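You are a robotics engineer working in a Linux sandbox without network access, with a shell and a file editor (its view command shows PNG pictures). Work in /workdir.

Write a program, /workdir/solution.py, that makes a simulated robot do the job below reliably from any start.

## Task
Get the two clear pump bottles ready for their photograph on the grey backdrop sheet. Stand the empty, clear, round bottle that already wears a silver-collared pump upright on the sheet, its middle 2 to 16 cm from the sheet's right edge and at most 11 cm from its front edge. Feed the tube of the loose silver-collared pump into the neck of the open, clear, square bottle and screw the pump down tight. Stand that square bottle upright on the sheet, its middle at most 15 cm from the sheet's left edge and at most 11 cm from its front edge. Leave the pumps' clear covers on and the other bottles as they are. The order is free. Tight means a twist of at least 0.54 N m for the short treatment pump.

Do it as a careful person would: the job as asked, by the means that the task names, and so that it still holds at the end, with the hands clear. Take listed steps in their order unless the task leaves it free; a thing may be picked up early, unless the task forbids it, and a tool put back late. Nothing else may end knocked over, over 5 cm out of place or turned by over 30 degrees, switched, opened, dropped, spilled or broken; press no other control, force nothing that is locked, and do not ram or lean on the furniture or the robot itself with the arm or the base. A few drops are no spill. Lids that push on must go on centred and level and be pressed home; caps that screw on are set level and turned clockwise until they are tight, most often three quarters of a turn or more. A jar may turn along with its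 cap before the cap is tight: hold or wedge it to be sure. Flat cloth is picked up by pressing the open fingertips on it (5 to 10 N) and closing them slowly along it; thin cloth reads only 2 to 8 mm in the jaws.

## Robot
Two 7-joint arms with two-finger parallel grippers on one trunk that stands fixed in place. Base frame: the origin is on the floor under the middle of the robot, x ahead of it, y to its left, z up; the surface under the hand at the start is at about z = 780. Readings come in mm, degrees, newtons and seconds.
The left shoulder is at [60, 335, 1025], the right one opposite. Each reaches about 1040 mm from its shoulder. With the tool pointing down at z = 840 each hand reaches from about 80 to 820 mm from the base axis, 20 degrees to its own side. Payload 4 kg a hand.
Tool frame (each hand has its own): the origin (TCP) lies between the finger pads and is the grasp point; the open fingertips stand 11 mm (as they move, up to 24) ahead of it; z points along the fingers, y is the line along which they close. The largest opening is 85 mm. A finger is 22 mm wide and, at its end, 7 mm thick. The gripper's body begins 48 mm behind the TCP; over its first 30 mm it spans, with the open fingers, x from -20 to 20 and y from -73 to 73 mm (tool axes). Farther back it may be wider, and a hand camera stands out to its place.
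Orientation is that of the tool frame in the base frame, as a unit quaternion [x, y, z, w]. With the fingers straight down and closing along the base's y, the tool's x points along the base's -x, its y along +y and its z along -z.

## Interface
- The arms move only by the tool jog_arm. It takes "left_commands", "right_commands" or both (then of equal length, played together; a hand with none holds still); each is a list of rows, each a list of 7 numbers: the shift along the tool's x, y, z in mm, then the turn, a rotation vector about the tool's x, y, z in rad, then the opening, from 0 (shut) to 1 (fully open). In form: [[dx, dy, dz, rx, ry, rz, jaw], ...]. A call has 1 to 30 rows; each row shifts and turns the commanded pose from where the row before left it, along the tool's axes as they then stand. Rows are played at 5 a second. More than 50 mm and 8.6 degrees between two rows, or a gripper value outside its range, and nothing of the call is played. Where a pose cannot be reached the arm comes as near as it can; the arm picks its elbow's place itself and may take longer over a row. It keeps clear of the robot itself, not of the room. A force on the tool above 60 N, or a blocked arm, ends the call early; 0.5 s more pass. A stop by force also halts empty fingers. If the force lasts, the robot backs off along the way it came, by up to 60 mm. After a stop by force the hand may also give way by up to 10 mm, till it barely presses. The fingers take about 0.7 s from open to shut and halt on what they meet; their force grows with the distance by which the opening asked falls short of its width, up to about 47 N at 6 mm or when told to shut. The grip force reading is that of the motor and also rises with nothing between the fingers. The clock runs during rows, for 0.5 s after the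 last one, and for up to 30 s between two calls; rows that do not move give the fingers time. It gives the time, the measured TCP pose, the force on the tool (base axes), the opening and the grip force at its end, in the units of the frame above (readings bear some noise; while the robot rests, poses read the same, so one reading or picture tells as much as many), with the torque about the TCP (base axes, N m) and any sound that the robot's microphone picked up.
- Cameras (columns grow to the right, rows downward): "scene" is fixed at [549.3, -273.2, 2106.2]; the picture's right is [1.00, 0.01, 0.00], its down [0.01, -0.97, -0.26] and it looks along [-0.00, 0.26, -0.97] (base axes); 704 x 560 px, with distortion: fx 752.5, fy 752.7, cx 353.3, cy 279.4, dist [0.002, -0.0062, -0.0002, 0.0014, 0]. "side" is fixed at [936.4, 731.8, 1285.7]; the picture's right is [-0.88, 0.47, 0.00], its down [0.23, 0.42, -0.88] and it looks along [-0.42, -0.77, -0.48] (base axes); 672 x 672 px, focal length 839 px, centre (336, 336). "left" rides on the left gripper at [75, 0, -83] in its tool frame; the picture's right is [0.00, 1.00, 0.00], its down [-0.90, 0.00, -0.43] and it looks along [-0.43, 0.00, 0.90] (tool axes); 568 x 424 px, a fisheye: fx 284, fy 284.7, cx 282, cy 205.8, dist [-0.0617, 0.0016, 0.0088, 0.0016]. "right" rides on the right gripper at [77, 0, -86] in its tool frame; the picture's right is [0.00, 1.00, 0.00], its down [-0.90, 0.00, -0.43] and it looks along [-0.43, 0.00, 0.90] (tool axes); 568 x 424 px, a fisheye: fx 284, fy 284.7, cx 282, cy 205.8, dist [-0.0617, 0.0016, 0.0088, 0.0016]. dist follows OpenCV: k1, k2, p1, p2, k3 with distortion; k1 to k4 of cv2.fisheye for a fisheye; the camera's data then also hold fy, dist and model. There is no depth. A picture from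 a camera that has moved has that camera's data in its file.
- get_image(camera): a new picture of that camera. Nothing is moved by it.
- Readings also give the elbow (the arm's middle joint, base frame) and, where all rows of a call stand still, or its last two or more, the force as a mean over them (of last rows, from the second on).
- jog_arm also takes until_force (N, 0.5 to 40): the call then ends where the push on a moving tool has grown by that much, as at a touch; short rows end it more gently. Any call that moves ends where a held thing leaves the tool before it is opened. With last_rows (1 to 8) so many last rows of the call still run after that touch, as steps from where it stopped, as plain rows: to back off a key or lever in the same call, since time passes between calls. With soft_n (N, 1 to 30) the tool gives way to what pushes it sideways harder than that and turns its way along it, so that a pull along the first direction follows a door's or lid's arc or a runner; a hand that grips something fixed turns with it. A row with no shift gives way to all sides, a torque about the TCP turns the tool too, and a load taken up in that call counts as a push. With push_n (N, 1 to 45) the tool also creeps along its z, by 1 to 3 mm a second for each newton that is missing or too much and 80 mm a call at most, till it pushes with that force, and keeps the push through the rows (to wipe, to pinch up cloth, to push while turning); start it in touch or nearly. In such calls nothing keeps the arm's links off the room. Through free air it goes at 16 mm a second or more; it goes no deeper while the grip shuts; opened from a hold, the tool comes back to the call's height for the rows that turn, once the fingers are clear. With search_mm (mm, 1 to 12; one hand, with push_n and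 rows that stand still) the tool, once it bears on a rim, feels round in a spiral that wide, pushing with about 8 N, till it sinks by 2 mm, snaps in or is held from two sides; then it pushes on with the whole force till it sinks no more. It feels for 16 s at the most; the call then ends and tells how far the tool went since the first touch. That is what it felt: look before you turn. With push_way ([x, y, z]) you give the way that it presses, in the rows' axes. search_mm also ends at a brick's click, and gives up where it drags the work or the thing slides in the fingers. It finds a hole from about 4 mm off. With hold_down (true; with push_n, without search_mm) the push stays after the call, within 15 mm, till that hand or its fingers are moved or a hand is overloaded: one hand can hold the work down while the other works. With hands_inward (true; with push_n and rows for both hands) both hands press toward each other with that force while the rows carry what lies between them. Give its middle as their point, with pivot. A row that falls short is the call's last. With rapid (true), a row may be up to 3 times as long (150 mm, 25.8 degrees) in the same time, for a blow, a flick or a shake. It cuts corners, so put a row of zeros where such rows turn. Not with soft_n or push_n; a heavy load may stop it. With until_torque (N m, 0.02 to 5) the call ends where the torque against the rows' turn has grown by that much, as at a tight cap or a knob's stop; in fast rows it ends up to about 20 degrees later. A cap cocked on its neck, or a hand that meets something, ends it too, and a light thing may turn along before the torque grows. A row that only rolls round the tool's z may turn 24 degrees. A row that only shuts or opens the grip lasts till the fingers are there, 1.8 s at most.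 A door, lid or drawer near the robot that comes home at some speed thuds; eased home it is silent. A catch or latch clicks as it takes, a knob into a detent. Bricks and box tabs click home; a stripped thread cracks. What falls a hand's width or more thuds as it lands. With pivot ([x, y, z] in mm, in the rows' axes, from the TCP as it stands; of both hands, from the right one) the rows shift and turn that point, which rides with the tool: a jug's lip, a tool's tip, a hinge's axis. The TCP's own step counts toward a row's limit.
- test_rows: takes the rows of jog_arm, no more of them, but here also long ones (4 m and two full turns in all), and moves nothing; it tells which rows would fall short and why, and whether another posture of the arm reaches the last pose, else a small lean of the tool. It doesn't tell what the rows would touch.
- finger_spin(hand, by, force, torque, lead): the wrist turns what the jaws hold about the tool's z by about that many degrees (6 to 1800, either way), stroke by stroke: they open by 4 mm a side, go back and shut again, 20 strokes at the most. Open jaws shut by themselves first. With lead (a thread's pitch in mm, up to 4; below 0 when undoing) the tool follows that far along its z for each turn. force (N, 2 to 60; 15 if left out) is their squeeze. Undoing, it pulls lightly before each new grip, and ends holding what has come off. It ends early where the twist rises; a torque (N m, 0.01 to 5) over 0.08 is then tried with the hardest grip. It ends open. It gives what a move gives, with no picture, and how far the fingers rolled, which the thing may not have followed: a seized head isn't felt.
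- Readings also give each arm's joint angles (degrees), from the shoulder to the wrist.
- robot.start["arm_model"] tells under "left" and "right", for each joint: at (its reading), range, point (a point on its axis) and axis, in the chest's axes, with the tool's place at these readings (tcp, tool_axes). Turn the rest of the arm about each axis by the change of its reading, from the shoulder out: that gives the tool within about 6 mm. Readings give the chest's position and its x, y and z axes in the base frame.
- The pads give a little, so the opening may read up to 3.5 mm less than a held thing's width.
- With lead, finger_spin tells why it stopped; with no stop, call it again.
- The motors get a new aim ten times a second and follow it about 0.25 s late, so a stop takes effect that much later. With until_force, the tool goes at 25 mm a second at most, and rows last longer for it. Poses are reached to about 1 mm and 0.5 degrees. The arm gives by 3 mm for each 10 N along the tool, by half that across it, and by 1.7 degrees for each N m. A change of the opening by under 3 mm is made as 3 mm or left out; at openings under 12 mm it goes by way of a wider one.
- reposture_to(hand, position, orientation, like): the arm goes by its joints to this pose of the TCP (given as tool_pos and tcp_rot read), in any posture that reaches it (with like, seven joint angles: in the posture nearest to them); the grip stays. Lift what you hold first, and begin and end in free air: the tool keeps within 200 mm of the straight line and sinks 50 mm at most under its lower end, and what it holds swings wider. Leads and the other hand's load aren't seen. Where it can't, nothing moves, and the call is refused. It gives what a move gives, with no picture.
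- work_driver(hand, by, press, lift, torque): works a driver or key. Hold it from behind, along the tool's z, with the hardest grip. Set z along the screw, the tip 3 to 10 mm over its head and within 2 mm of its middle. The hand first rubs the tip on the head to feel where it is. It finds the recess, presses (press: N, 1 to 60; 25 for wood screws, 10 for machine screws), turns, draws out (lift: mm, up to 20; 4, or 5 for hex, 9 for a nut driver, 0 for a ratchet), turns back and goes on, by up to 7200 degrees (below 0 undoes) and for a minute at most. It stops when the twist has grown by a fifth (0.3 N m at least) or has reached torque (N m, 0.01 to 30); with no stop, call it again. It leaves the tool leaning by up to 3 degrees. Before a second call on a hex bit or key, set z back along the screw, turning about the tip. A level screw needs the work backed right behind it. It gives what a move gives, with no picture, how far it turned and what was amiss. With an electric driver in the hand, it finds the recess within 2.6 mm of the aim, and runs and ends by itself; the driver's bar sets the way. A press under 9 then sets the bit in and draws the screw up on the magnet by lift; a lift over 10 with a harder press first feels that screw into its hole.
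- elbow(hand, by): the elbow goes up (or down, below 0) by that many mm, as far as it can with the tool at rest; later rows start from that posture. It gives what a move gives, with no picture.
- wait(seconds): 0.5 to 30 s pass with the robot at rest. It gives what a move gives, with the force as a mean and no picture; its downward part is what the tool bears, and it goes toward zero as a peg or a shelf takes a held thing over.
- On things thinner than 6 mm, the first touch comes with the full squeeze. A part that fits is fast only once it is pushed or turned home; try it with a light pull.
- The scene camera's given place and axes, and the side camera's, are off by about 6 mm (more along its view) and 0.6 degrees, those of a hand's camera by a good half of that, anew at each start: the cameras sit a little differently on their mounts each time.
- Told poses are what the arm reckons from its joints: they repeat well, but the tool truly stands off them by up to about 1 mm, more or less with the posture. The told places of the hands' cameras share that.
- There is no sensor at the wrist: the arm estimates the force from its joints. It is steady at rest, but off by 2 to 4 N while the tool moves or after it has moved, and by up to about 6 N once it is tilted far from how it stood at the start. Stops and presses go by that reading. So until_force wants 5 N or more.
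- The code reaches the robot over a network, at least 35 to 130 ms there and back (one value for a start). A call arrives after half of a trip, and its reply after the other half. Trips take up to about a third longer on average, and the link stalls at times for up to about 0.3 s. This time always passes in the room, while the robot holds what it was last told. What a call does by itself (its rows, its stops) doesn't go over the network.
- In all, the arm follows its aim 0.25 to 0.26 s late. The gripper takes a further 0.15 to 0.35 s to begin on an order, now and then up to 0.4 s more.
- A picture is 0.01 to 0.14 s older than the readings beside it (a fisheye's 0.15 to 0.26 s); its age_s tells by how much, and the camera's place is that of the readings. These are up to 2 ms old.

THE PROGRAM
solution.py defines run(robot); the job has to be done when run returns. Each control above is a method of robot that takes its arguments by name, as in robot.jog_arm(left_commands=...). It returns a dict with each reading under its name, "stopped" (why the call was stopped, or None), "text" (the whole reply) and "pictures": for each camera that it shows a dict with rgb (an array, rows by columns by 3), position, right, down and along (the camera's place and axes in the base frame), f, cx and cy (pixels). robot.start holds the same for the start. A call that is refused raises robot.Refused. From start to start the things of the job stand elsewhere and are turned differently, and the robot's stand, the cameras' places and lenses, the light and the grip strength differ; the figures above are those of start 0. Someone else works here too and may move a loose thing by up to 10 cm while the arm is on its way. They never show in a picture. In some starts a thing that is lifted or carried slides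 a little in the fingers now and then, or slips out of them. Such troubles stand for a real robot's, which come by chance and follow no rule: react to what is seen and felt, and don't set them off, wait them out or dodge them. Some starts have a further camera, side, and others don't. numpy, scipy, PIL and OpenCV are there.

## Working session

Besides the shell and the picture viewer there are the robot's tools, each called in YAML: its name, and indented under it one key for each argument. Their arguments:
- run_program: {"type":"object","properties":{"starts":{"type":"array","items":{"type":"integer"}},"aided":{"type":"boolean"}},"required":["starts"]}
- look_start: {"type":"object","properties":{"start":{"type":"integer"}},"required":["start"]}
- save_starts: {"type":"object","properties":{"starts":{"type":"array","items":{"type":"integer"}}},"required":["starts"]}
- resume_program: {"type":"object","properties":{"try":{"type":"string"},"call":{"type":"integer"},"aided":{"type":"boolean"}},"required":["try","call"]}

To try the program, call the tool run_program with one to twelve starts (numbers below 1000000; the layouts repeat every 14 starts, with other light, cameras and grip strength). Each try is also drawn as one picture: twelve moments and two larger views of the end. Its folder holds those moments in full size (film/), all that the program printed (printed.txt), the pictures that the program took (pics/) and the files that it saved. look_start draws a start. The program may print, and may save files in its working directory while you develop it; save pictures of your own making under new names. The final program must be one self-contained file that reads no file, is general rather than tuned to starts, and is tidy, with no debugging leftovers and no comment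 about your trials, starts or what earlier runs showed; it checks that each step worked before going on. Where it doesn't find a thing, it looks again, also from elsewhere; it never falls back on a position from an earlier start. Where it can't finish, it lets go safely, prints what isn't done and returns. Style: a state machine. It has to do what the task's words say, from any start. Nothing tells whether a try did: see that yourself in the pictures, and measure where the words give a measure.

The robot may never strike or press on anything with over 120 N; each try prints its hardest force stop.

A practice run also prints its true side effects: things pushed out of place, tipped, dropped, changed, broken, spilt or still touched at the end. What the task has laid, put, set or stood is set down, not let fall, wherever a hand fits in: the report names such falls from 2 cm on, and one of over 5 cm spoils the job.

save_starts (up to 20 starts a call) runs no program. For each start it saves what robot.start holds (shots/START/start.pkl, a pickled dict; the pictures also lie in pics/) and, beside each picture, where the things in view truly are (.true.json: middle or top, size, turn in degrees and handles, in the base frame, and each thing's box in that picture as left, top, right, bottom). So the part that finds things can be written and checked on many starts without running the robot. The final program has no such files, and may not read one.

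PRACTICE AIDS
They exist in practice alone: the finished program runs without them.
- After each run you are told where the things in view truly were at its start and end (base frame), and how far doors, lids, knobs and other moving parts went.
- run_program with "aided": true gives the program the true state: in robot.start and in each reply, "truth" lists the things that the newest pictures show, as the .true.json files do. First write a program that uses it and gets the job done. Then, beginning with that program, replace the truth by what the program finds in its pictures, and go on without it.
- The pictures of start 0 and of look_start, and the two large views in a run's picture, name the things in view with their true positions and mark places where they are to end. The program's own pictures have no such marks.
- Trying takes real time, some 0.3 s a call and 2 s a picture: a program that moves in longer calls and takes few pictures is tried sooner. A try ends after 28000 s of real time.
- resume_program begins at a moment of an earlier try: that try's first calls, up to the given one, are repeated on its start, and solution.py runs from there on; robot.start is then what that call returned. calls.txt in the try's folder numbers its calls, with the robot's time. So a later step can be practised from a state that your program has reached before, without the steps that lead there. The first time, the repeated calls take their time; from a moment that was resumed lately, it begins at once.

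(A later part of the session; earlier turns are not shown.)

View /tmp/m0.png

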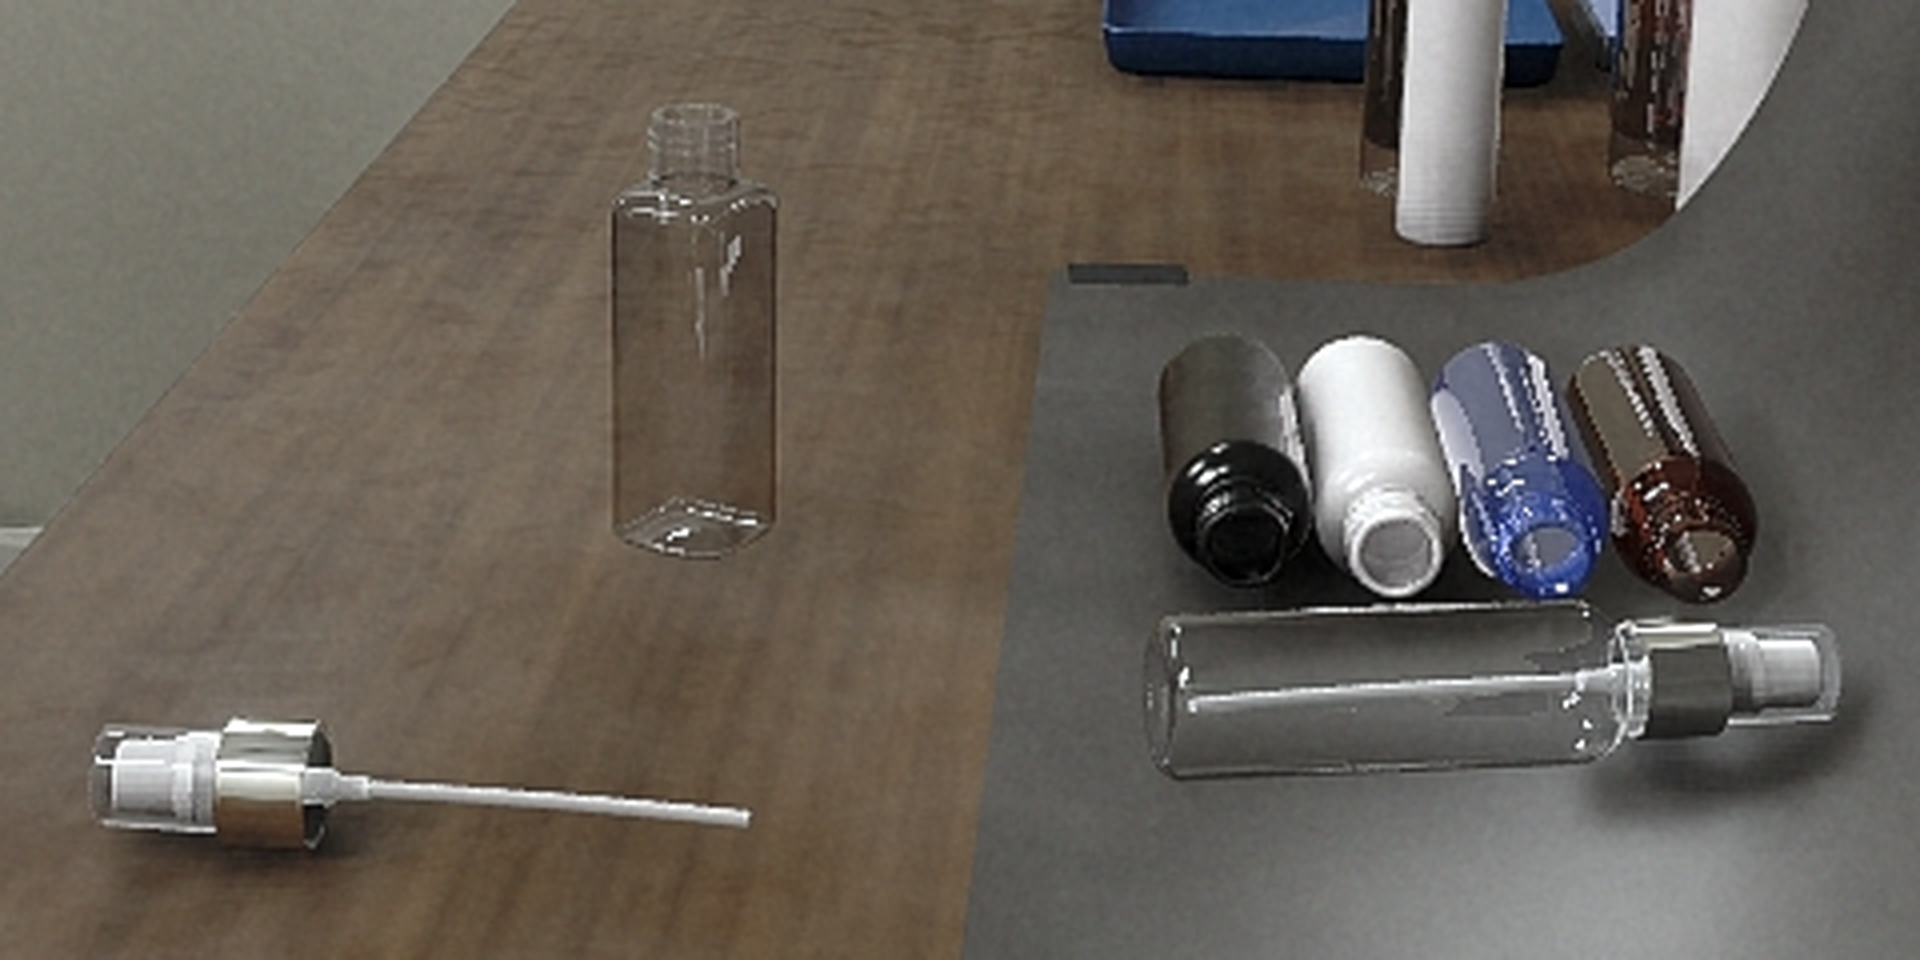

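```bash
mkdir -p /workdir/dev && cd /workdir/dev && cat > lib0.py <<'EOF'
import math, pickle, time
import numpy as np, cv2
from scipy.spatial.transform import Rotation as Rot

def unit(v):
    v=np.asarray(v,float); return v/np.linalg.norm(v)
def tool_axes(heading, pitch):
    """heading: direction (deg) in which the fingers point when level; pitch: degrees below level (90 = down); camera on top."""
    h,p=np.radians([heading,pitch])
    f=np.array([np.cos(h),np.sin(h),0.]); up=np.array([0,0,1.])
    z=f*np.cos(p)-up*np.sin(p); x=f*np.sin(p)+up*np.cos(p)
    return np.column_stack([x,np.cross(z,x),z])
class Rig:
    def __init__(s,robot):
        s.r=robot; s.last=robot.start; s.jaw={h:min(1,robot.start[h+'_finger_gap']/85) for h in('left','right')}; s.n=0
        s.truth=robot.start.get('truth')
    def take(s,rep):
        if 'left_tool_pos' in rep: s.last=rep
        if rep.get('truth'): s.truth=rep['truth']
        return rep
    def pose(s,h):
        return np.array(s.last[h+'_tool_pos'],float),Rot.from_quat(s.last[h+'_tcp_rot']).as_matrix()
    def rows(s,h,way,jaw=None,step=45,turn=8.2):
        p,R=s.pose(h); rows=[]
        jaw=s.jaw[h] if jaw is None else jaw
        for q,Q in way:
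            q=p if q is None else np.asarray(q,float); Q=R if Q is None else Q
            rv=Rot.from_matrix(R.T@Q).as_rotvec()
            n=max(1,math.ceil(np.linalg.norm(q-p)/step),math.ceil(np.degrees(np.linalg.norm(rv))/turn))
            d=(q-p)/n; dR=Rot.from_rotvec(rv/n).as_matrix()
            for i in range(n):
                rows.append([*map(float,R.T@d),*map(float,rv/n),float(jaw)]); R=R@dR
            p=q
        return rows
    def move(s,h,*way,jaw=None,step=45,turn=8.2,**kw):
        rows=s.rows(h,way,jaw,step,turn); s.jaw[h]=rows[-1][6]
        for i in range(0,len(rows),30):
            rep=s.take(s.r.jog_arm(**{h+'_commands':rows[i:i+30]},**kw))
            if rep['stopped']: break
        s.say(h,way[-1]); return rep
    def grip(s,h,jaw,n=1):
        s.jaw[h]=jaw
        rep=s.take(s.r.jog_arm(**{h+'_commands':[[0,0,0,0,0,0,jaw]]*n})); s.say(h); return rep
    def say(s,h,goal=None):
        p,R=s.pose(h); l=s.last; e=''
        if goal is not None:
            if goal[0] is not None: e+=' ep %s'%np.round(p-goal[0],1)
            if goal[1] is not None: e+=' eR %.2f'%np.degrees(Rot.from_matrix(R.T@goal[1]).magnitude())
        print('t%.1f'%l['time'],h[0],p,e,'F',l[h+'_force'],'T',l[h+'_torque'],'gap',l[h+'_finger_gap'],l[h+'_grasp_force'],'J',np.round(l[h+'_joint angles']).astype(int).tolist(),'stop:',l['stopped'])
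    def look(s,cam,tag=None):
        rep=s.take(s.r.get_image(camera=cam)); pic=rep['pictures'][cam]
        s.n+=1
        d=dict(pic); d['truth']=rep.get('truth'); d['cam']=cam
        for h in('left','right'): d[h]=s.pose(h); d[h+'_gap']=s.last[h+'_finger_gap']
        pickle.dump(d,open('p%02d_%s_%s.pkl'%(s.n,cam,tag or ''),'wb'))
        return pic
    def thing(s,name,k=0):
        t=s.truth['things'] if isinstance(s.truth,dict) else s.truth
        return [x for x in t if x['name']==name][k]
EOF
cat > e1.py <<'EOF'
def run(robot):
    g=Rig(robot)
    print(type(robot.start['truth']), str(robot.start['truth'])[:600])
    t0=time.time()
    sq=np.array(g.thing('square bottle')['centre']); pm=np.array(g.thing('short treatment pump')['centre'])
    rep=robot.test_rows(right_commands=[[-380,0,230,0,0,0,1]]); print({k:v for k,v in rep.items() if k!='pictures'})
    rep=robot.test_rows(right_commands=[[-80,0,100,0,0,0,1],[0,0,0,0,0,3.1,1],[0,0,0,0,0,3.1,1]]); print({k:v for k,v in rep.items() if k!='pictures'})
    rep=robot.test_rows(right_commands=[[-80,0,100,0,0,0,1],[0,0,0,0,0,-3.1,1]]); print({k:v for k,v in rep.items() if k!='pictures'})
    rep=g.move('right',([pm[0]+20,pm[1],880],tool_axes(180,90))); print(rep['text'],list(rep),time.time()-t0)
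    g.look('right','pump'); print(time.time()-t0)
    rep=robot.get_image(camera='scene'); print(rep['text'],list(rep))
    g.move('right',([pm[0]-40,pm[1],860],tool_axes(180,115)))
    g.look('right','pump')
    g.move('right',([pm[0]+100,pm[1]+80,900],tool_axes(180,115)))
    g.look('right','round')
    g.move('right',([450,-300,1000],tool_axes(180,90)))
    g.move('left',([sq[0]+77,sq[1],950],tool_axes(180,90)))
    g.look('left','sq')
    g.move('left',([sq[0],sq[1],950],tool_axes(180,90)))
    g.look('left','sq')
    g.move('left',([sq[0],sq[1]+150,980],tool_axes(270,90)))
    g.move('left',([sq[0]-60,sq[1]+100,870],tool_axes(300,20)))
    g.look('left','sq')
    g.move('left',([sq[0]-30,sq[1]+50,850],tool_axes(300,10)))
    g.look('left','sq')
    g.look('scene'); g.look('side')
    print(time.time()-t0)
EOF
cat lib0.py e1.py > ../solution.py
```

```text
(no output)
```

run_program:
  starts: [0]
  aided: true

```text
start 0: the program ran to its end; ended at 22 s after 22 calls; force stops 0; side effects: none; picture: runs/003_start0/film.png
truly, at the start (base frame, mm): round bottle middle [758.0, -34.0, 799.0], turned 103.0 degrees; backdrop's right end top [718.0, -165.0, 780.0], turned -90.0 degrees; square bottle middle [567.0, 110.0, 838.0], turned 72.0 degrees; backdrop's left end top [718.0, 268.0, 780.0], turned -90.0 degrees; overcap middle [487.0, -121.0, 794.0], turned -89.0 degrees; clear square bottle pump head middle [485.0, -121.0, 794.0], slid to -0.0 (shut 0.0, open 5.0); short treatment pump middle [553.0, -121.0, 794.0], turned -89.0 degrees; round bottle middle [717.0, 111.0, 799.0], turned 2.0 degrees
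truly, at the end (base frame, mm): round bottle middle [758.0, -34.0, 799.0], turned 103.0 degrees; backdrop's right end top [718.0, -165.0, 780.0], turned -90.0 degrees; square bottle middle [567.0, 110.0, 838.0], turned 72.0 degrees; backdrop's left end top [718.0, 268.0, 780.0], turned -90.0 degrees; round bottle middle [717.0, 111.0, 799.0], turned 2.0 degrees; round bottle middle [755.0, 111.0, 799.0], turned 2.0 degrees; round bottle middle [793.0, 112.0, 799.0], turned 1.0 degrees; overcap middle [487.0, -121.0, 794.0], turned -89.0 degrees; clear square bottle pump head middle [485.0, -121.0, 794.0], slid to -0.0 (shut 0.0, open 5.0); short treatment pump middle [553.0, -121.0, 794.0], turned -89.0 degrees; round bottle middle [830.0, 114.0, 799.0], turned -179.0 degrees; treatment pump middle [768.0, -31.0, 799.0], turned 103.0 degrees; clear round bottle pump head middle [839.0, -15.0, 799.0], slid to -0.0 (shut 0.0, open 5.0); overcap middle [837.0, -16.0, 799.0], turned 103.0 degrees; slim bottle middle [795.0, 410.0, 854.0], turned -90.0 degrees; drip tray middle [775.0, -395.0, 791.0], turned -90.0 degrees
truly, parts that move: clear square bottle pump head slides from 0 (shut) to 5 (open) mm: -0 at the start, -0 to -0 on the way, -0 at the end; clear round bottle pump head slides from 0 (shut) to 5 (open) mm: -0 at the start, -0 to -0 on the way, -0 at the end; clear lotion sample bottle pump head slides from 0 (shut) to 5 (open) mm: -0 at the start, -0 to -0 on the way, -0 at the end; brown slim bottle pump head slides from 0 (shut) to 5 (open) mm: -0 at the start, -0 to -0 on the way, -0 at the end
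tool_pos: [407.6, 212.5, 1133.8]
left_tcp_rot: [0.001, 1.0, 0.0, 0.001]
left_force: [0.6, -0.4, 0.6]
left_torque: [0.14, 0.03, 0.0]
left_finger_gap: 85.1
left_grasp_force: 0.1
left_joint angles: [3.3, 8.0, -18.1, 82.2, 2.5, 90.2, 158.9]
left_elbow: [117.0, 332.1, 1441.9]
right_tool_pos: [573.6, -120.1, 879.4]
right_tcp_rot: [0.0, 1.0, 0.0, -0.001]
right_force: [-0.7, -0.4, 0.4]
right_torque: [0.12, -0.07, -0.02]
right_finger_gap: 85.1
right_grasp_force: 0.0
right_joint angles: [5.1, 46.0, -32.5, 76.2, 25.3, 65.1, 139.7]
right_elbow: [360.1, -309.9, 1319.0]
right joints allow a turn about the tool's z of: [360.0, -50.0]
chest position: [0.0, -0.1, 1024.8]
chest axes: [[1.0, 0.0, 0.0], [0.0, 1.0, 0.0], [0.0, 0.0, 1.0]] ['stopped', 'text', 'time', 'left_tool_pos', 'left_tcp_rot', 'left_force', 'left_torque', 'left_finger_gap', 'left_grasp_force', 'left_joint angles', 'left_elbow', 'right_tool_pos', 'right_tcp_rot', 'right_force', 'right_torque', 'right_finger_gap', 'right_grasp_force', 'right_joint angles', 'right_elbow', "right joints allow a turn about the tool's z of", 'chest position', 'chest axes', 'truth', 'pictures'] 5.783677101135254
7.026379346847534
taken ['stopped', 'text', 'taken', 'truth', 'pictures']
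t3.9 r [ 512.5 -122.2  860.5]  ep [-0.5 -1.2  0.5] eR 0.27 F [-0.3, 1.5, -1.5] T [-0.26, -0.17, -0.07] gap 85.1 0.0 J [30, 28, -4, 116, 48, 20, 104] stop: None
t5.7 r [653.5 -39.7 899.6]  ep [ 0.5  1.3 -0.4] eR 0.55 F [-1.5, 0.3, -2.2] T [-0.25, -0.45, 0.03] gap 85.1 0.1 J [23, 43, -17, 79, 37, 44, 123] stop: None
t8.2 r [ 449.7 -300.8  997.8]  ep [-0.3 -0.8 -2.2] eR 0.34 F [-1.3, 0.5, 0.3] T [-0.13, -0.27, 0.02] gap 85.1 0.1 J [-20, 17, -31, 99, 9, 67, 167] stop: None
t11.2 l [643.8 110.7 951.3]  ep [-0.2  0.7  1.3] eR 0.11 F [0.0, 0.5, -1.3] T [-0.07, -0.02, 0.05] gap 85.1 0.1 J [14, 49, -16, 50, 12, 82, 153] stop: None
t13.2 l [567.5 110.2 948.8]  ep [ 0.5  0.2 -1.2] eR 0.11 F [-0.5, -2.5, 1.6] T [0.26, -0.1, 0.18] gap 85.1 0.1 J [15, 39, -16, 71, 10, 72, 149] stop: None
t16.1 l [567.1 259.8 981.4]  ep [ 0.1 -0.2  1.4] eR 0.30 F [0.4, -1.4, 0.6] T [0.3, 0.05, 0.1] gap 85.1 0.0 J [10, 30, 4, 78, -2, 72, 84] stop: None
t19.5 l [505.8 211.2 869.7]  ep [-1.2  1.2 -0.3] eR 0.40 F [-1.3, -1.9, 0.8] T [0.19, -0.1, 0.47] gap 85.1 0.1 J [-67, 82, -68, 127, -79, 2, 176] stop: None
t21.6 l [536.4 159.6 850.2]  ep [-0.6 -0.4  0.2] eR 0.31 F [-0.5, -2.4, 1.1] T [0.07, -0.01, 0.52] gap 85.1 0.2 J [-64, 106, -76, 122, -57, -7, 168] stop: None
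58.73466348648071
```

```bash
cd /workdir; ls -R runs/003_start0; head -c 3500 runs/003_start0/printed.txt; cat runs/003_start0/calls.txt | cut -c1-200 | head -30
```

```text
runs/003_start0:
calls.txt
film
film.png
p01_right_pump.pkl
p02_right_pump.pkl
p03_right_round.pkl
p04_left_sq.pkl
p05_left_sq.pkl
p06_left_sq.pkl
p07_left_sq.pkl
p08_scene_.pkl
p09_side_.pkl
pics
printed.txt
solution.py

runs/003_start0/film:
00_0s.png
01_2s.png
02_2s.png
03_8s.png
04_8s.png
05_13s.png
06_13s.png
07_19s.png
08_19s.png
09_22s.png
10_22s.png
11_22s.png

runs/003_start0/pics:
000_left.json
000_left.png
000_right.json
000_right.png
000_scene.json
000_scene.png
000_side.json
000_side.png
005_right.json
005_right.png
006_scene.json
006_scene.png
008_right.json
008_right.png
010_right.json
010_right.png
014_left.json
014_left.png
016_left.json
016_left.png
021_left.json
021_left.png
023_left.json
023_left.png
024_scene.json
024_scene.png
025_side.json
025_side.png
<class 'list'> [{'name': 'round bottle', 'centre': [758.0, -34.0, 799.0], 'size': [38.0, 38.0, 125.0], 'yaw': 103.0, 'tilt': 90, 'foot_top_z': [777.0, 821.0]}, {'name': "backdrop's right end", 'top': [718.0, -165.0, 780.0], 'size': [140.0, 104.0], 'yaw': -90.0}, {'name': 'square bottle', 'centre': [567.0, 110.0, 838.0], 'size': [36.0, 36.0, 116.0], 'yaw': 72.0, 'tilt': 0, 'foot_top_z': [780.0, 896.0]}, {'name': "backdrop's left end", 'top': [718.0, 268.0, 780.0], 'size': [136.0, 104.0], 'yaw': -90.0}, {'name': 'overcap', 'centre': [487.0, -121.0, 794.0], 'size': [22.0, 22.0, 27.0], 'yaw': -89.0, 'tilt': 90, 
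{'stopped': None, 'text': 'right hand would fall short: row 1 (row 1: joint 4 at its end (1 is at the shoulder); short by 75.0 mm and 0.0 degrees; no clear posture reaches the last pose from here; it does with the tool turned by [21.0, -21.0, 0.0] degrees about the base axes)', 'right hand would fall short': 'row 1 (row 1: joint 4 at its end (1 is at the shoulder); short by 75.0 mm and 0.0 degrees; no clear posture reaches the last pose from here; it does with the tool turned by [21.0, -21.0, 0.0] degrees about the base axes)', 'truth': [{'name': 'round bottle', 'centre': [758.0, -34.0, 799.0], 'size': [38.0, 38.0, 125.0], 'yaw': 103.0, 'tilt': 90, 'foot_top_z': [777.0, 821.0]}, {'name': "backdrop's right end", 'top': [718.0, -165.0, 780.0], 'size': [140.0, 104.0], 'yaw': -90.0}, {'name': 'square bottle', 'centre': [567.0, 110.0, 838.0], 'size': [36.0, 36.0, 116.0], 'yaw': 72.0, 'tilt': 0, 'foot_top_z': [780.0, 896.0]}, {'name': "backdrop's left end", 'top': [718.0, 268.0, 780.0], 'size': [136.0, 104.0], 'yaw': -90.0}, {'name': 'overcap', 'centre': [487.0, -121.0, 794.0], 'size': [22.0, 22.0, 27.0], 'yaw': -89.0, 'tilt': 90, 'foot_top_z': [782.0, 805.0]}, {'name': 'clear square bottle pump head', 'centre': [485.0, -121.0, 794.0], 'handles': [[477.0, -121.0, 794.0]], 'moves': 'slides', 'axis': [1.0, 0.0, 0.0], 'now': -0.0, 'shut_open': [0.0, 5.0]}, {'name': 'short treatment pump', 'centre': [553.0, -121.0, 794.0], 'size': [27.0, 27.0, 123.0], 'yaw': -89.0, 'tilt': 90, 'foot_top_z': [779.0, 808.0]}, {'name': 'round bottle', 'centre': [717.0, 111.0, 799.0], 'size': [38.0, 38.0, 125.0], 'yaw': 2.0, 'tilt': 90, 'foot_top_z': [777.0, 821.0]}]}
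{'stopped': None, 'text': 'every row is in reach', 'every row is in reach': '', 'truth': [{'name': 'round bottle', 'centre': [758.0, -34.0, 799.0], 'size': [38.0, 38.0, 125.0], 'yaw': 103.0, 'tilt': 90, 'foot_top_z': [777.0, 821.0]}, {'name': "backdrop's right end", 'top': [718.0, -165.0, 780.0], 'size': [140.0, 104.0], 'yaw': -90.0}, {'name': 'square bottle', 'centre': [567.0, 110.0, 838.0], 'size': [36.0, 36.0, 116.0], 'yaw': 72.0, 'tilt': 0, 'foot_top_z': [780.0, 896.0]}, {'name': "backdrop's left end", 'top': [718.0, 268.0, 780.0], 'size': [136.0, 104.0], 'yaw': -90.0}, {'name': 'overcap', 'centre': [487.0, -121.0, 794.0], 'size': [22.0, 22.0, 27.0], 'yaw': -89.0, 'tilt': 90, 'foot_top_z': [782.0, 805.0]}, {'name': 'clear square bottle pump head', 'centre': [485.0, -121.0, 794.0], 'handles': [[477.0, -121.0, 794.0]], 'moves': 'slides', 'axis': [1.0, 0.0, 0.0], 'now': -0.0, 'shut_open': [0.0, 5.0]}, {'name': 'short treatment pump', 'centre': [553.0, -121.0, 794.0], 'size': [27.0, 27.0, 123.0], 'yaw': -89.0, 'tilt': 90, 'foot_top_z': [779.0, 808.0]}, {'name': 'round bottle', 'centre': [717.0, 111.0, 799.0], 'size': [38.0, 38.0, 125.0], 'yaw': 2.0, 'tilt': 90, 'foot_top_z': [777.0, 821.0]}]}
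{'stop1 0.1 s test_rows
2 0.2 s test_rows
3 0.4 s test_rows
4 2.1 s jog_arm
5 2.2 s get_image
6 2.4 s get_image
7 3.9 s jog_arm
8 4.1 s get_image
9 5.7 s jog_arm
10 5.8 s get_image
11 8.2 s jog_arm
12 11.2 s jog_arm
13 11.3 s get_image
14 13.2 s jog_arm
15 13.3 s get_image
16 16.1 s jog_arm
17 19.5 s jog_arm
18 19.6 s get_image
19 21.6 s jog_arm
20 21.8 s get_image
21 21.9 s get_image
22 22.1 s get_image
```

```bash
cd /workdir; cat > dev/mont.py <<'EOF'
import sys
from PIL import Image
def mont(files,out,cols=3,scale=1.0,crop=None):
    ims=[Image.open(f).convert('RGB') if isinstance(f,str) else Image.fromarray(f) for f in files]
    if crop: ims=[i.crop(crop) for i in ims]
    ims=[i.resize((int(i.width*scale),int(i.height*scale)),Image.LANCZOS) for i in ims]
    W=max(i.width for i in ims);H=max(i.height for i in ims)
    M=Image.new('RGB',(W*cols,H*((len(ims)+cols-1)//cols)))
    for k,i in enumerate(ims): M.paste(i,((k%cols)*W,(k//cols)*H))
    M.save(out)
if __name__=='__main__':
    mont(sys.argv[3:],'/tmp/m.png',int(sys.argv[1]),float(sys.argv[2]))
EOF
grep -o "'text': '[^']*'" runs/003_start0/printed.txt; cd runs/003_start0/pics; python3 /workdir/dev/mont.py 3 1.15 005_right.png 008_right.png 010_right.png 014_left.png 016_left.png 021_left.png 023_left.png 024_scene.png 025_side.png
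```

```text
'text': 'right hand would fall short: row 1 (row 1: joint 4 at its end (1 is at the shoulder); short by 75.0 mm and 0.0 degrees; no clear posture reaches the last pose from here; it does with the tool turned by [21.0, -21.0, 0.0] degrees about the base axes)'
'text': 'every row is in reach'
'text': 'right hand would fall short: row 2 (row 2: joint 6, 7 at its end (1 is at the shoulder); short by 2.0 mm and 103.0 degrees; another posture of the arm reaches the last pose)'
```

View /tmp/m.png

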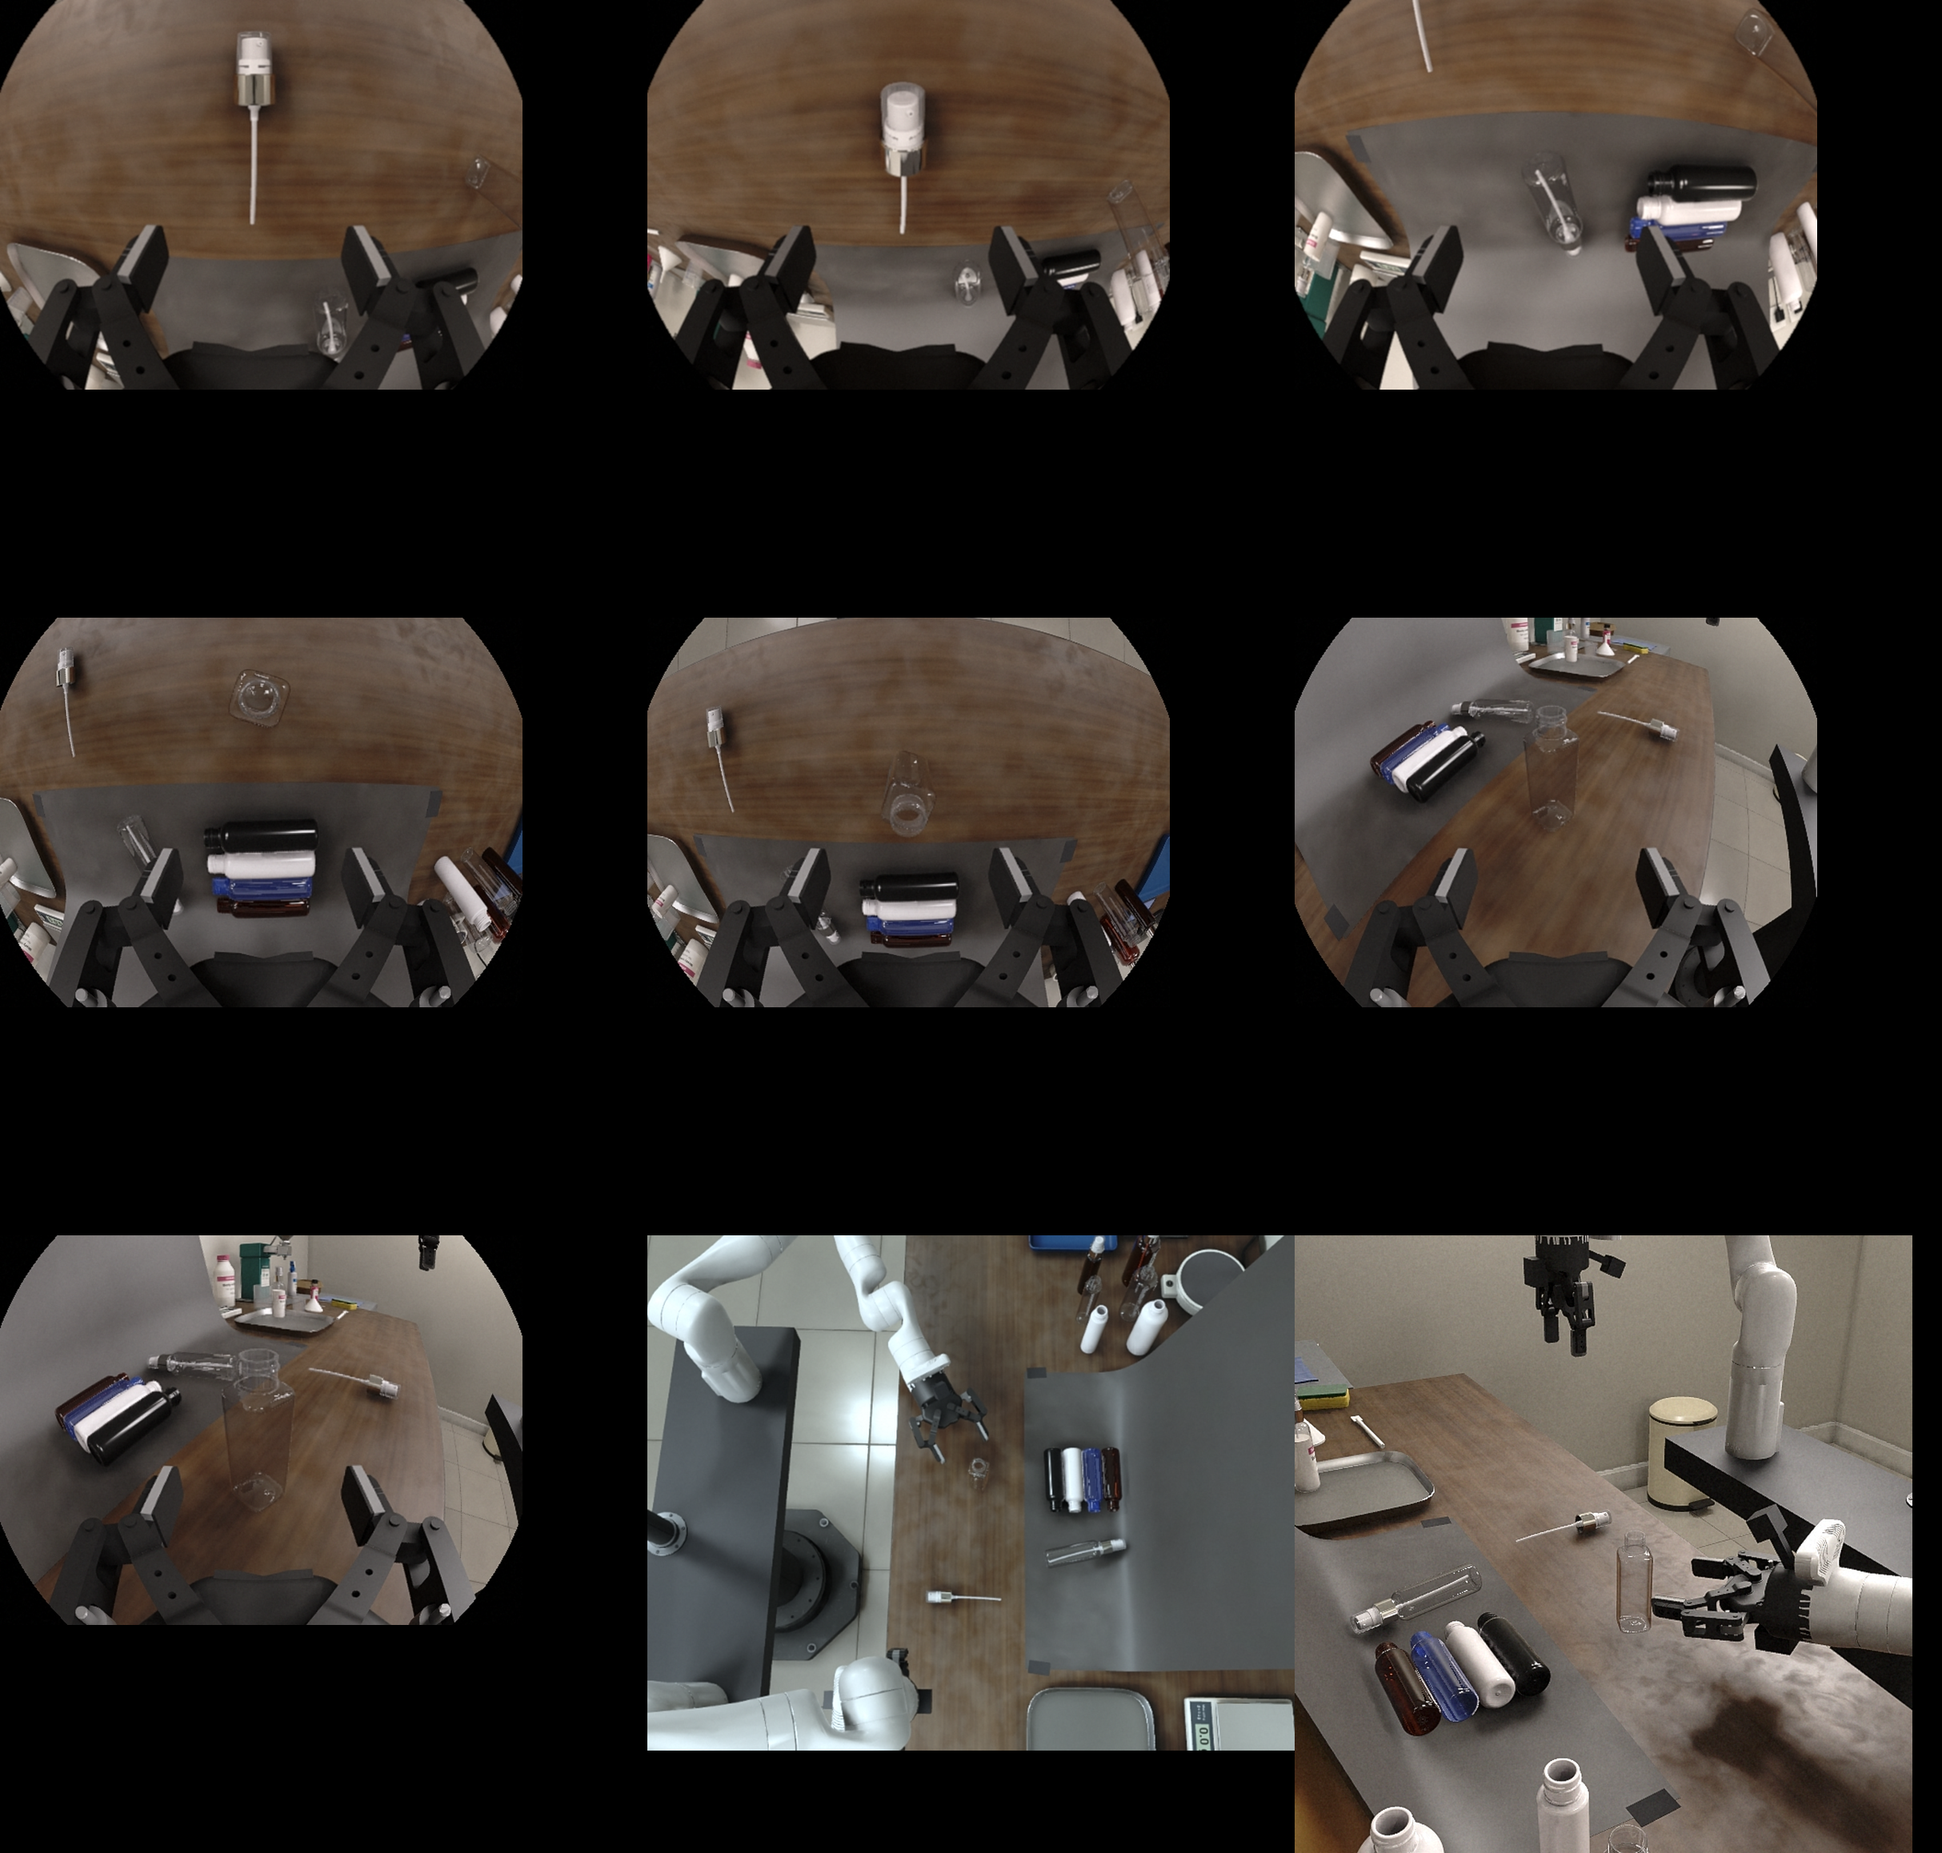

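```bash
cd /workdir/dev; cat > cam.py <<'EOF'
import numpy as np, cv2, pickle
class View:
    def __init__(s,pic,dp=None,dR=None):
        s.rgb=np.asarray(pic['rgb']); s.pos=np.array(pic['position'],float)
        s.R=np.array([pic['right'],pic['down'],pic['along']],float)
        s.f=np.array([pic['f'],pic.get('fy',pic['f'])]); s.c=np.array([pic['cx'],pic['cy']])
        s.model=pic.get('model'); s.k=np.array(pic.get('dist',[0]*5),float)
    def project(s,P):
        q=(np.asarray(P,float)-s.pos)@s.R.T
        if s.model=='fisheye':
            r=np.hypot(q[...,0],q[...,1])+1e-9; t=np.arctan2(r,q[...,2]); t2=t*t; k=s.k
            xy=q[...,:2]*(t*(1+t2*(k[0]+t2*(k[1]+t2*(k[2]+t2*k[3]))))/r)[...,None]
        else:
            x,y=q[...,0]/q[...,2],q[...,1]/q[...,2]; r2=x*x+y*y; k1,k2,p1,p2,k3=s.k
            g=1+r2*(k1+r2*(k2+r2*k3))
            xy=np.stack([x*g+2*p1*x*y+p2*(r2+2*x*x),y*g+p1*(r2+2*y*y)+2*p2*x*y],-1)
        return xy*s.f+s.c
    def sample(s,P,img=None,interp=cv2.INTER_CUBIC):
        uv=s.project(P).astype(np.float32)
        return cv2.remap(s.rgb if img is None else img,uv[...,0],uv[...,1],interp)
def plane(o,u,v,ur,vr,res):
    a=np.arange(ur[0],ur[1],res); b=np.arange(vr[0],vr[1],res)
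    return np.asarray(o,float)+a[None,:,None]*np.asarray(u,float)+b[:,None,None]*np.asarray(v,float)
def ticks(img,ur,vr,res,every=10):
    img=np.ascontiguousarray(img)
    for u in range(int(np.ceil(ur[0]/every))*every,int(ur[1]),every):
        x=int(round((u-ur[0])/res)); cv2.line(img,(x,0),(x,10),(255,255,0),1); cv2.putText(img,str(u),(x+2,22),0,0.35,(255,255,0),1)
    for v in range(int(np.ceil(vr[0]/every))*every,int(vr[1]),every):
        y=int(round((v-vr[0])/res)); cv2.line(img,(0,y),(10,y),(255,255,0),1); cv2.putText(img,str(v),(12,y+4),0,0.35,(255,255,0),1)
    return img
EOF
python3 - <<'EOF'
import sys; sys.path.insert(0,'/workdir/dev')
from cam import *; from mont import mont
R='/workdir/runs/003_start0/'
out=[]
v=View(pickle.load(open(R+'p01_right_pump.pkl','rb')))
ur,vr=(465,635),(-25,25)
out.append(ticks(v.sample(plane([0,-121,793.5],[1,0,0],[0,-1,0],ur,vr,.125)),ur,vr,.125))
v=View(pickle.load(open('/workdir/shots/5/start.pkl','rb'))['pictures']['side'])
out.append(ticks(v.sample(plane([0,-204,793.5],[1,0,0],[0,0,-1],ur,vr,.125)),ur,vr,.125))
ur=(-75,95);a=np.radians(13)
out.append(ticks(v.sample(plane([758,-134,799],[np.cos(a),np.sin(a),0],[0,0,-1],(-70,100),vr,.125)),(-70,100),vr,.125))
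v=View(pickle.load(open('/workdir/shots/2/start.pkl','rb'))['pictures']['side'])
out.append(ticks(v.sample(plane([550,62,780],[0,0,1],[1,0,0],(-25,145),vr,.125)),(-25,145),vr,.125))
mont(out,'/tmp/m.png',1)
EOF
```

```text
Traceback (most recent call last):
  File "<stdin>", line 5, in <module>
  File "/workdir/dev/cam.py", line 5, in __init__
    s.R=np.array([pic['right'],pic['down'],pic['along']],float)
        ~~~~~~~~^^^^^^^^^^^^^^^^^^^^^^^^^^^^^^^^^^^^^^^^^^^^^^^
ValueError: setting an array element with a sequence. The requested array has an inhomogeneous shape after 1 dimensions. The detected shape was (3,) + inhomogeneous part.
```

View /tmp/m.png

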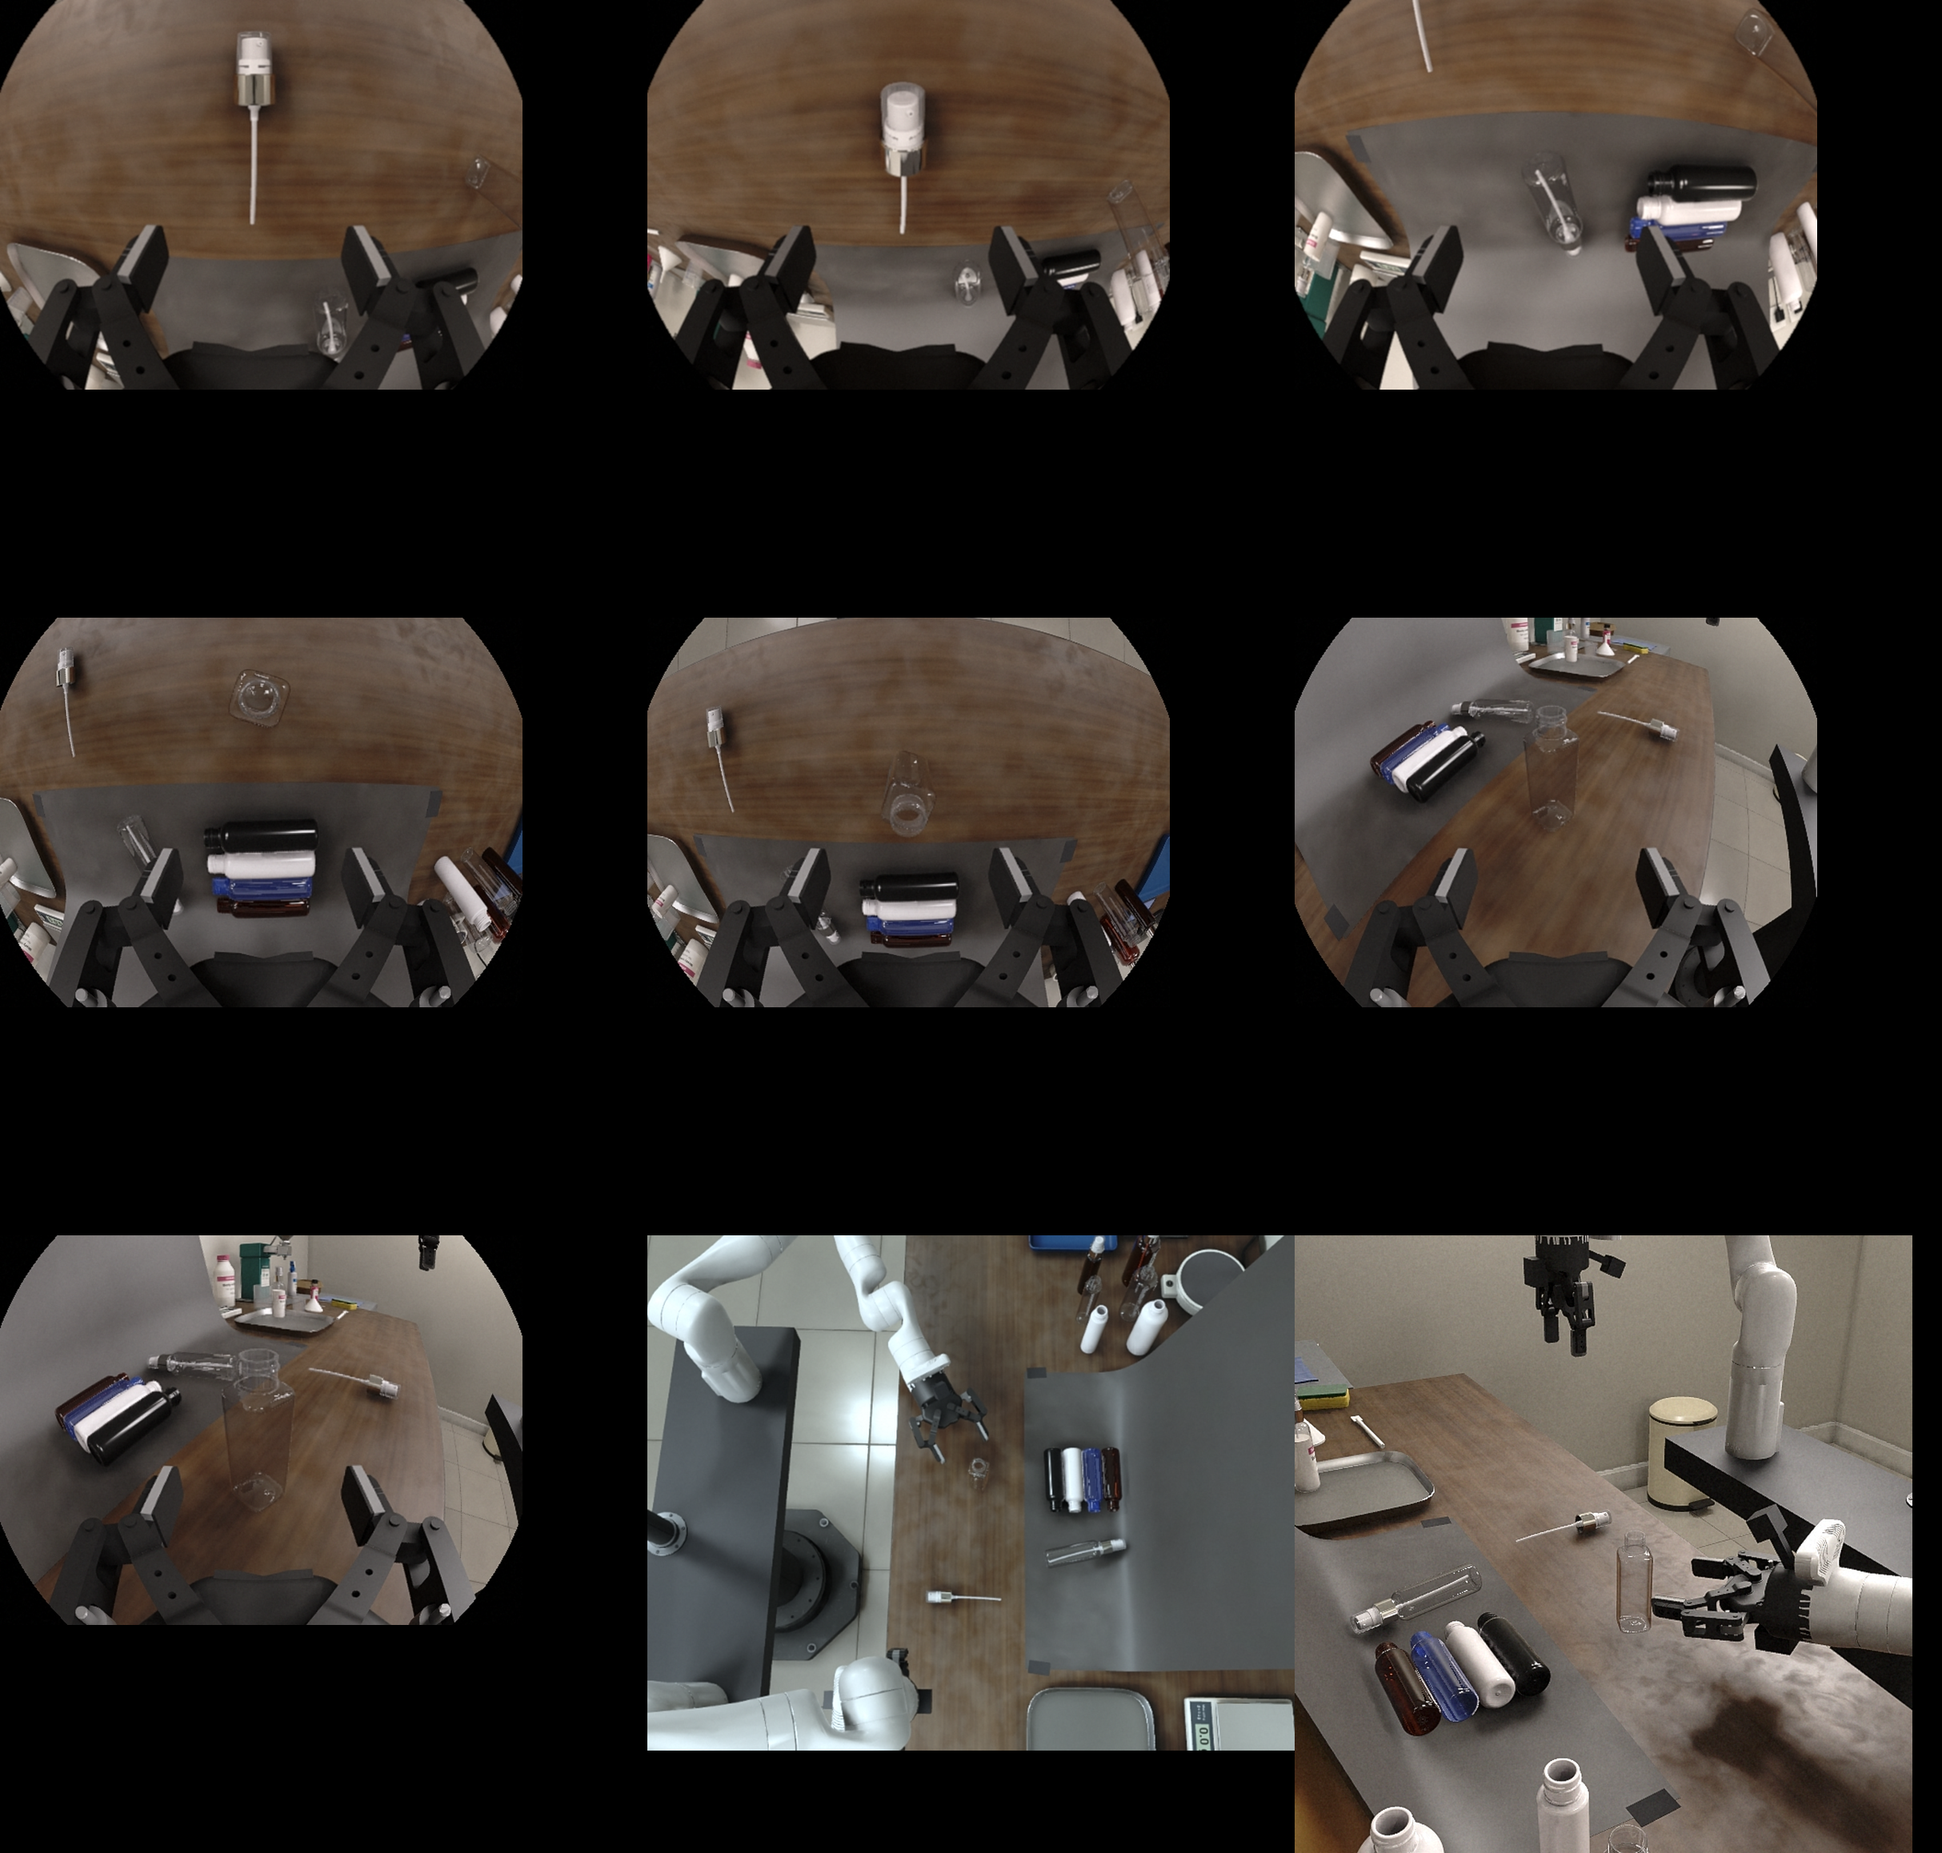

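```bash
cd /workdir/dev; sed -i "s/d\[h\]=s.pose(h)/d['pose_'+h]=s.pose(h)/" lib0.py; cat >> cam.py <<'EOF'
import json
from PIL import Image
def load(path):
    d=json.load(open(path+'.json')); d['rgb']=np.array(Image.open(path+'.png').convert('RGB')); return d
EOF
rm /tmp/m.png; python3 - <<'EOF'
import sys; sys.path.insert(0,'/workdir/dev')
from cam import *; from mont import mont
R='/workdir/runs/003_start0/'
out=[]
v=View(load(R+'pics/005_right'))
ur,vr=(465,635),(-22,22); res=1/7
out.append(ticks(v.sample(plane([0,-121,793.5],[1,0,0],[0,-1,0],ur,vr,res)),ur,vr,res))
v=View(pickle.load(open('/workdir/shots/5/start.pkl','rb'))['pictures']['side'])
out.append(ticks(v.sample(plane([0,-204,793.5],[1,0,0],[0,0,-1],ur,vr,res)),ur,vr,res))
a=np.radians(13)
out.append(ticks(v.sample(plane([758,-134,799],[np.cos(a),np.sin(a),0],[0,0,-1],(-70,100),vr,res)),(-70,100),vr,res))
v=View(pickle.load(open('/workdir/shots/2/start.pkl','rb'))['pictures']['side'])
out.append(ticks(v.sample(plane([550,62,780],[0,0,1],[1,0,0],(-25,145),vr,res)),(-25,145),vr,res))
mont(out,'/tmp/m.png',1)
EOF
```

```text
(no output)
```

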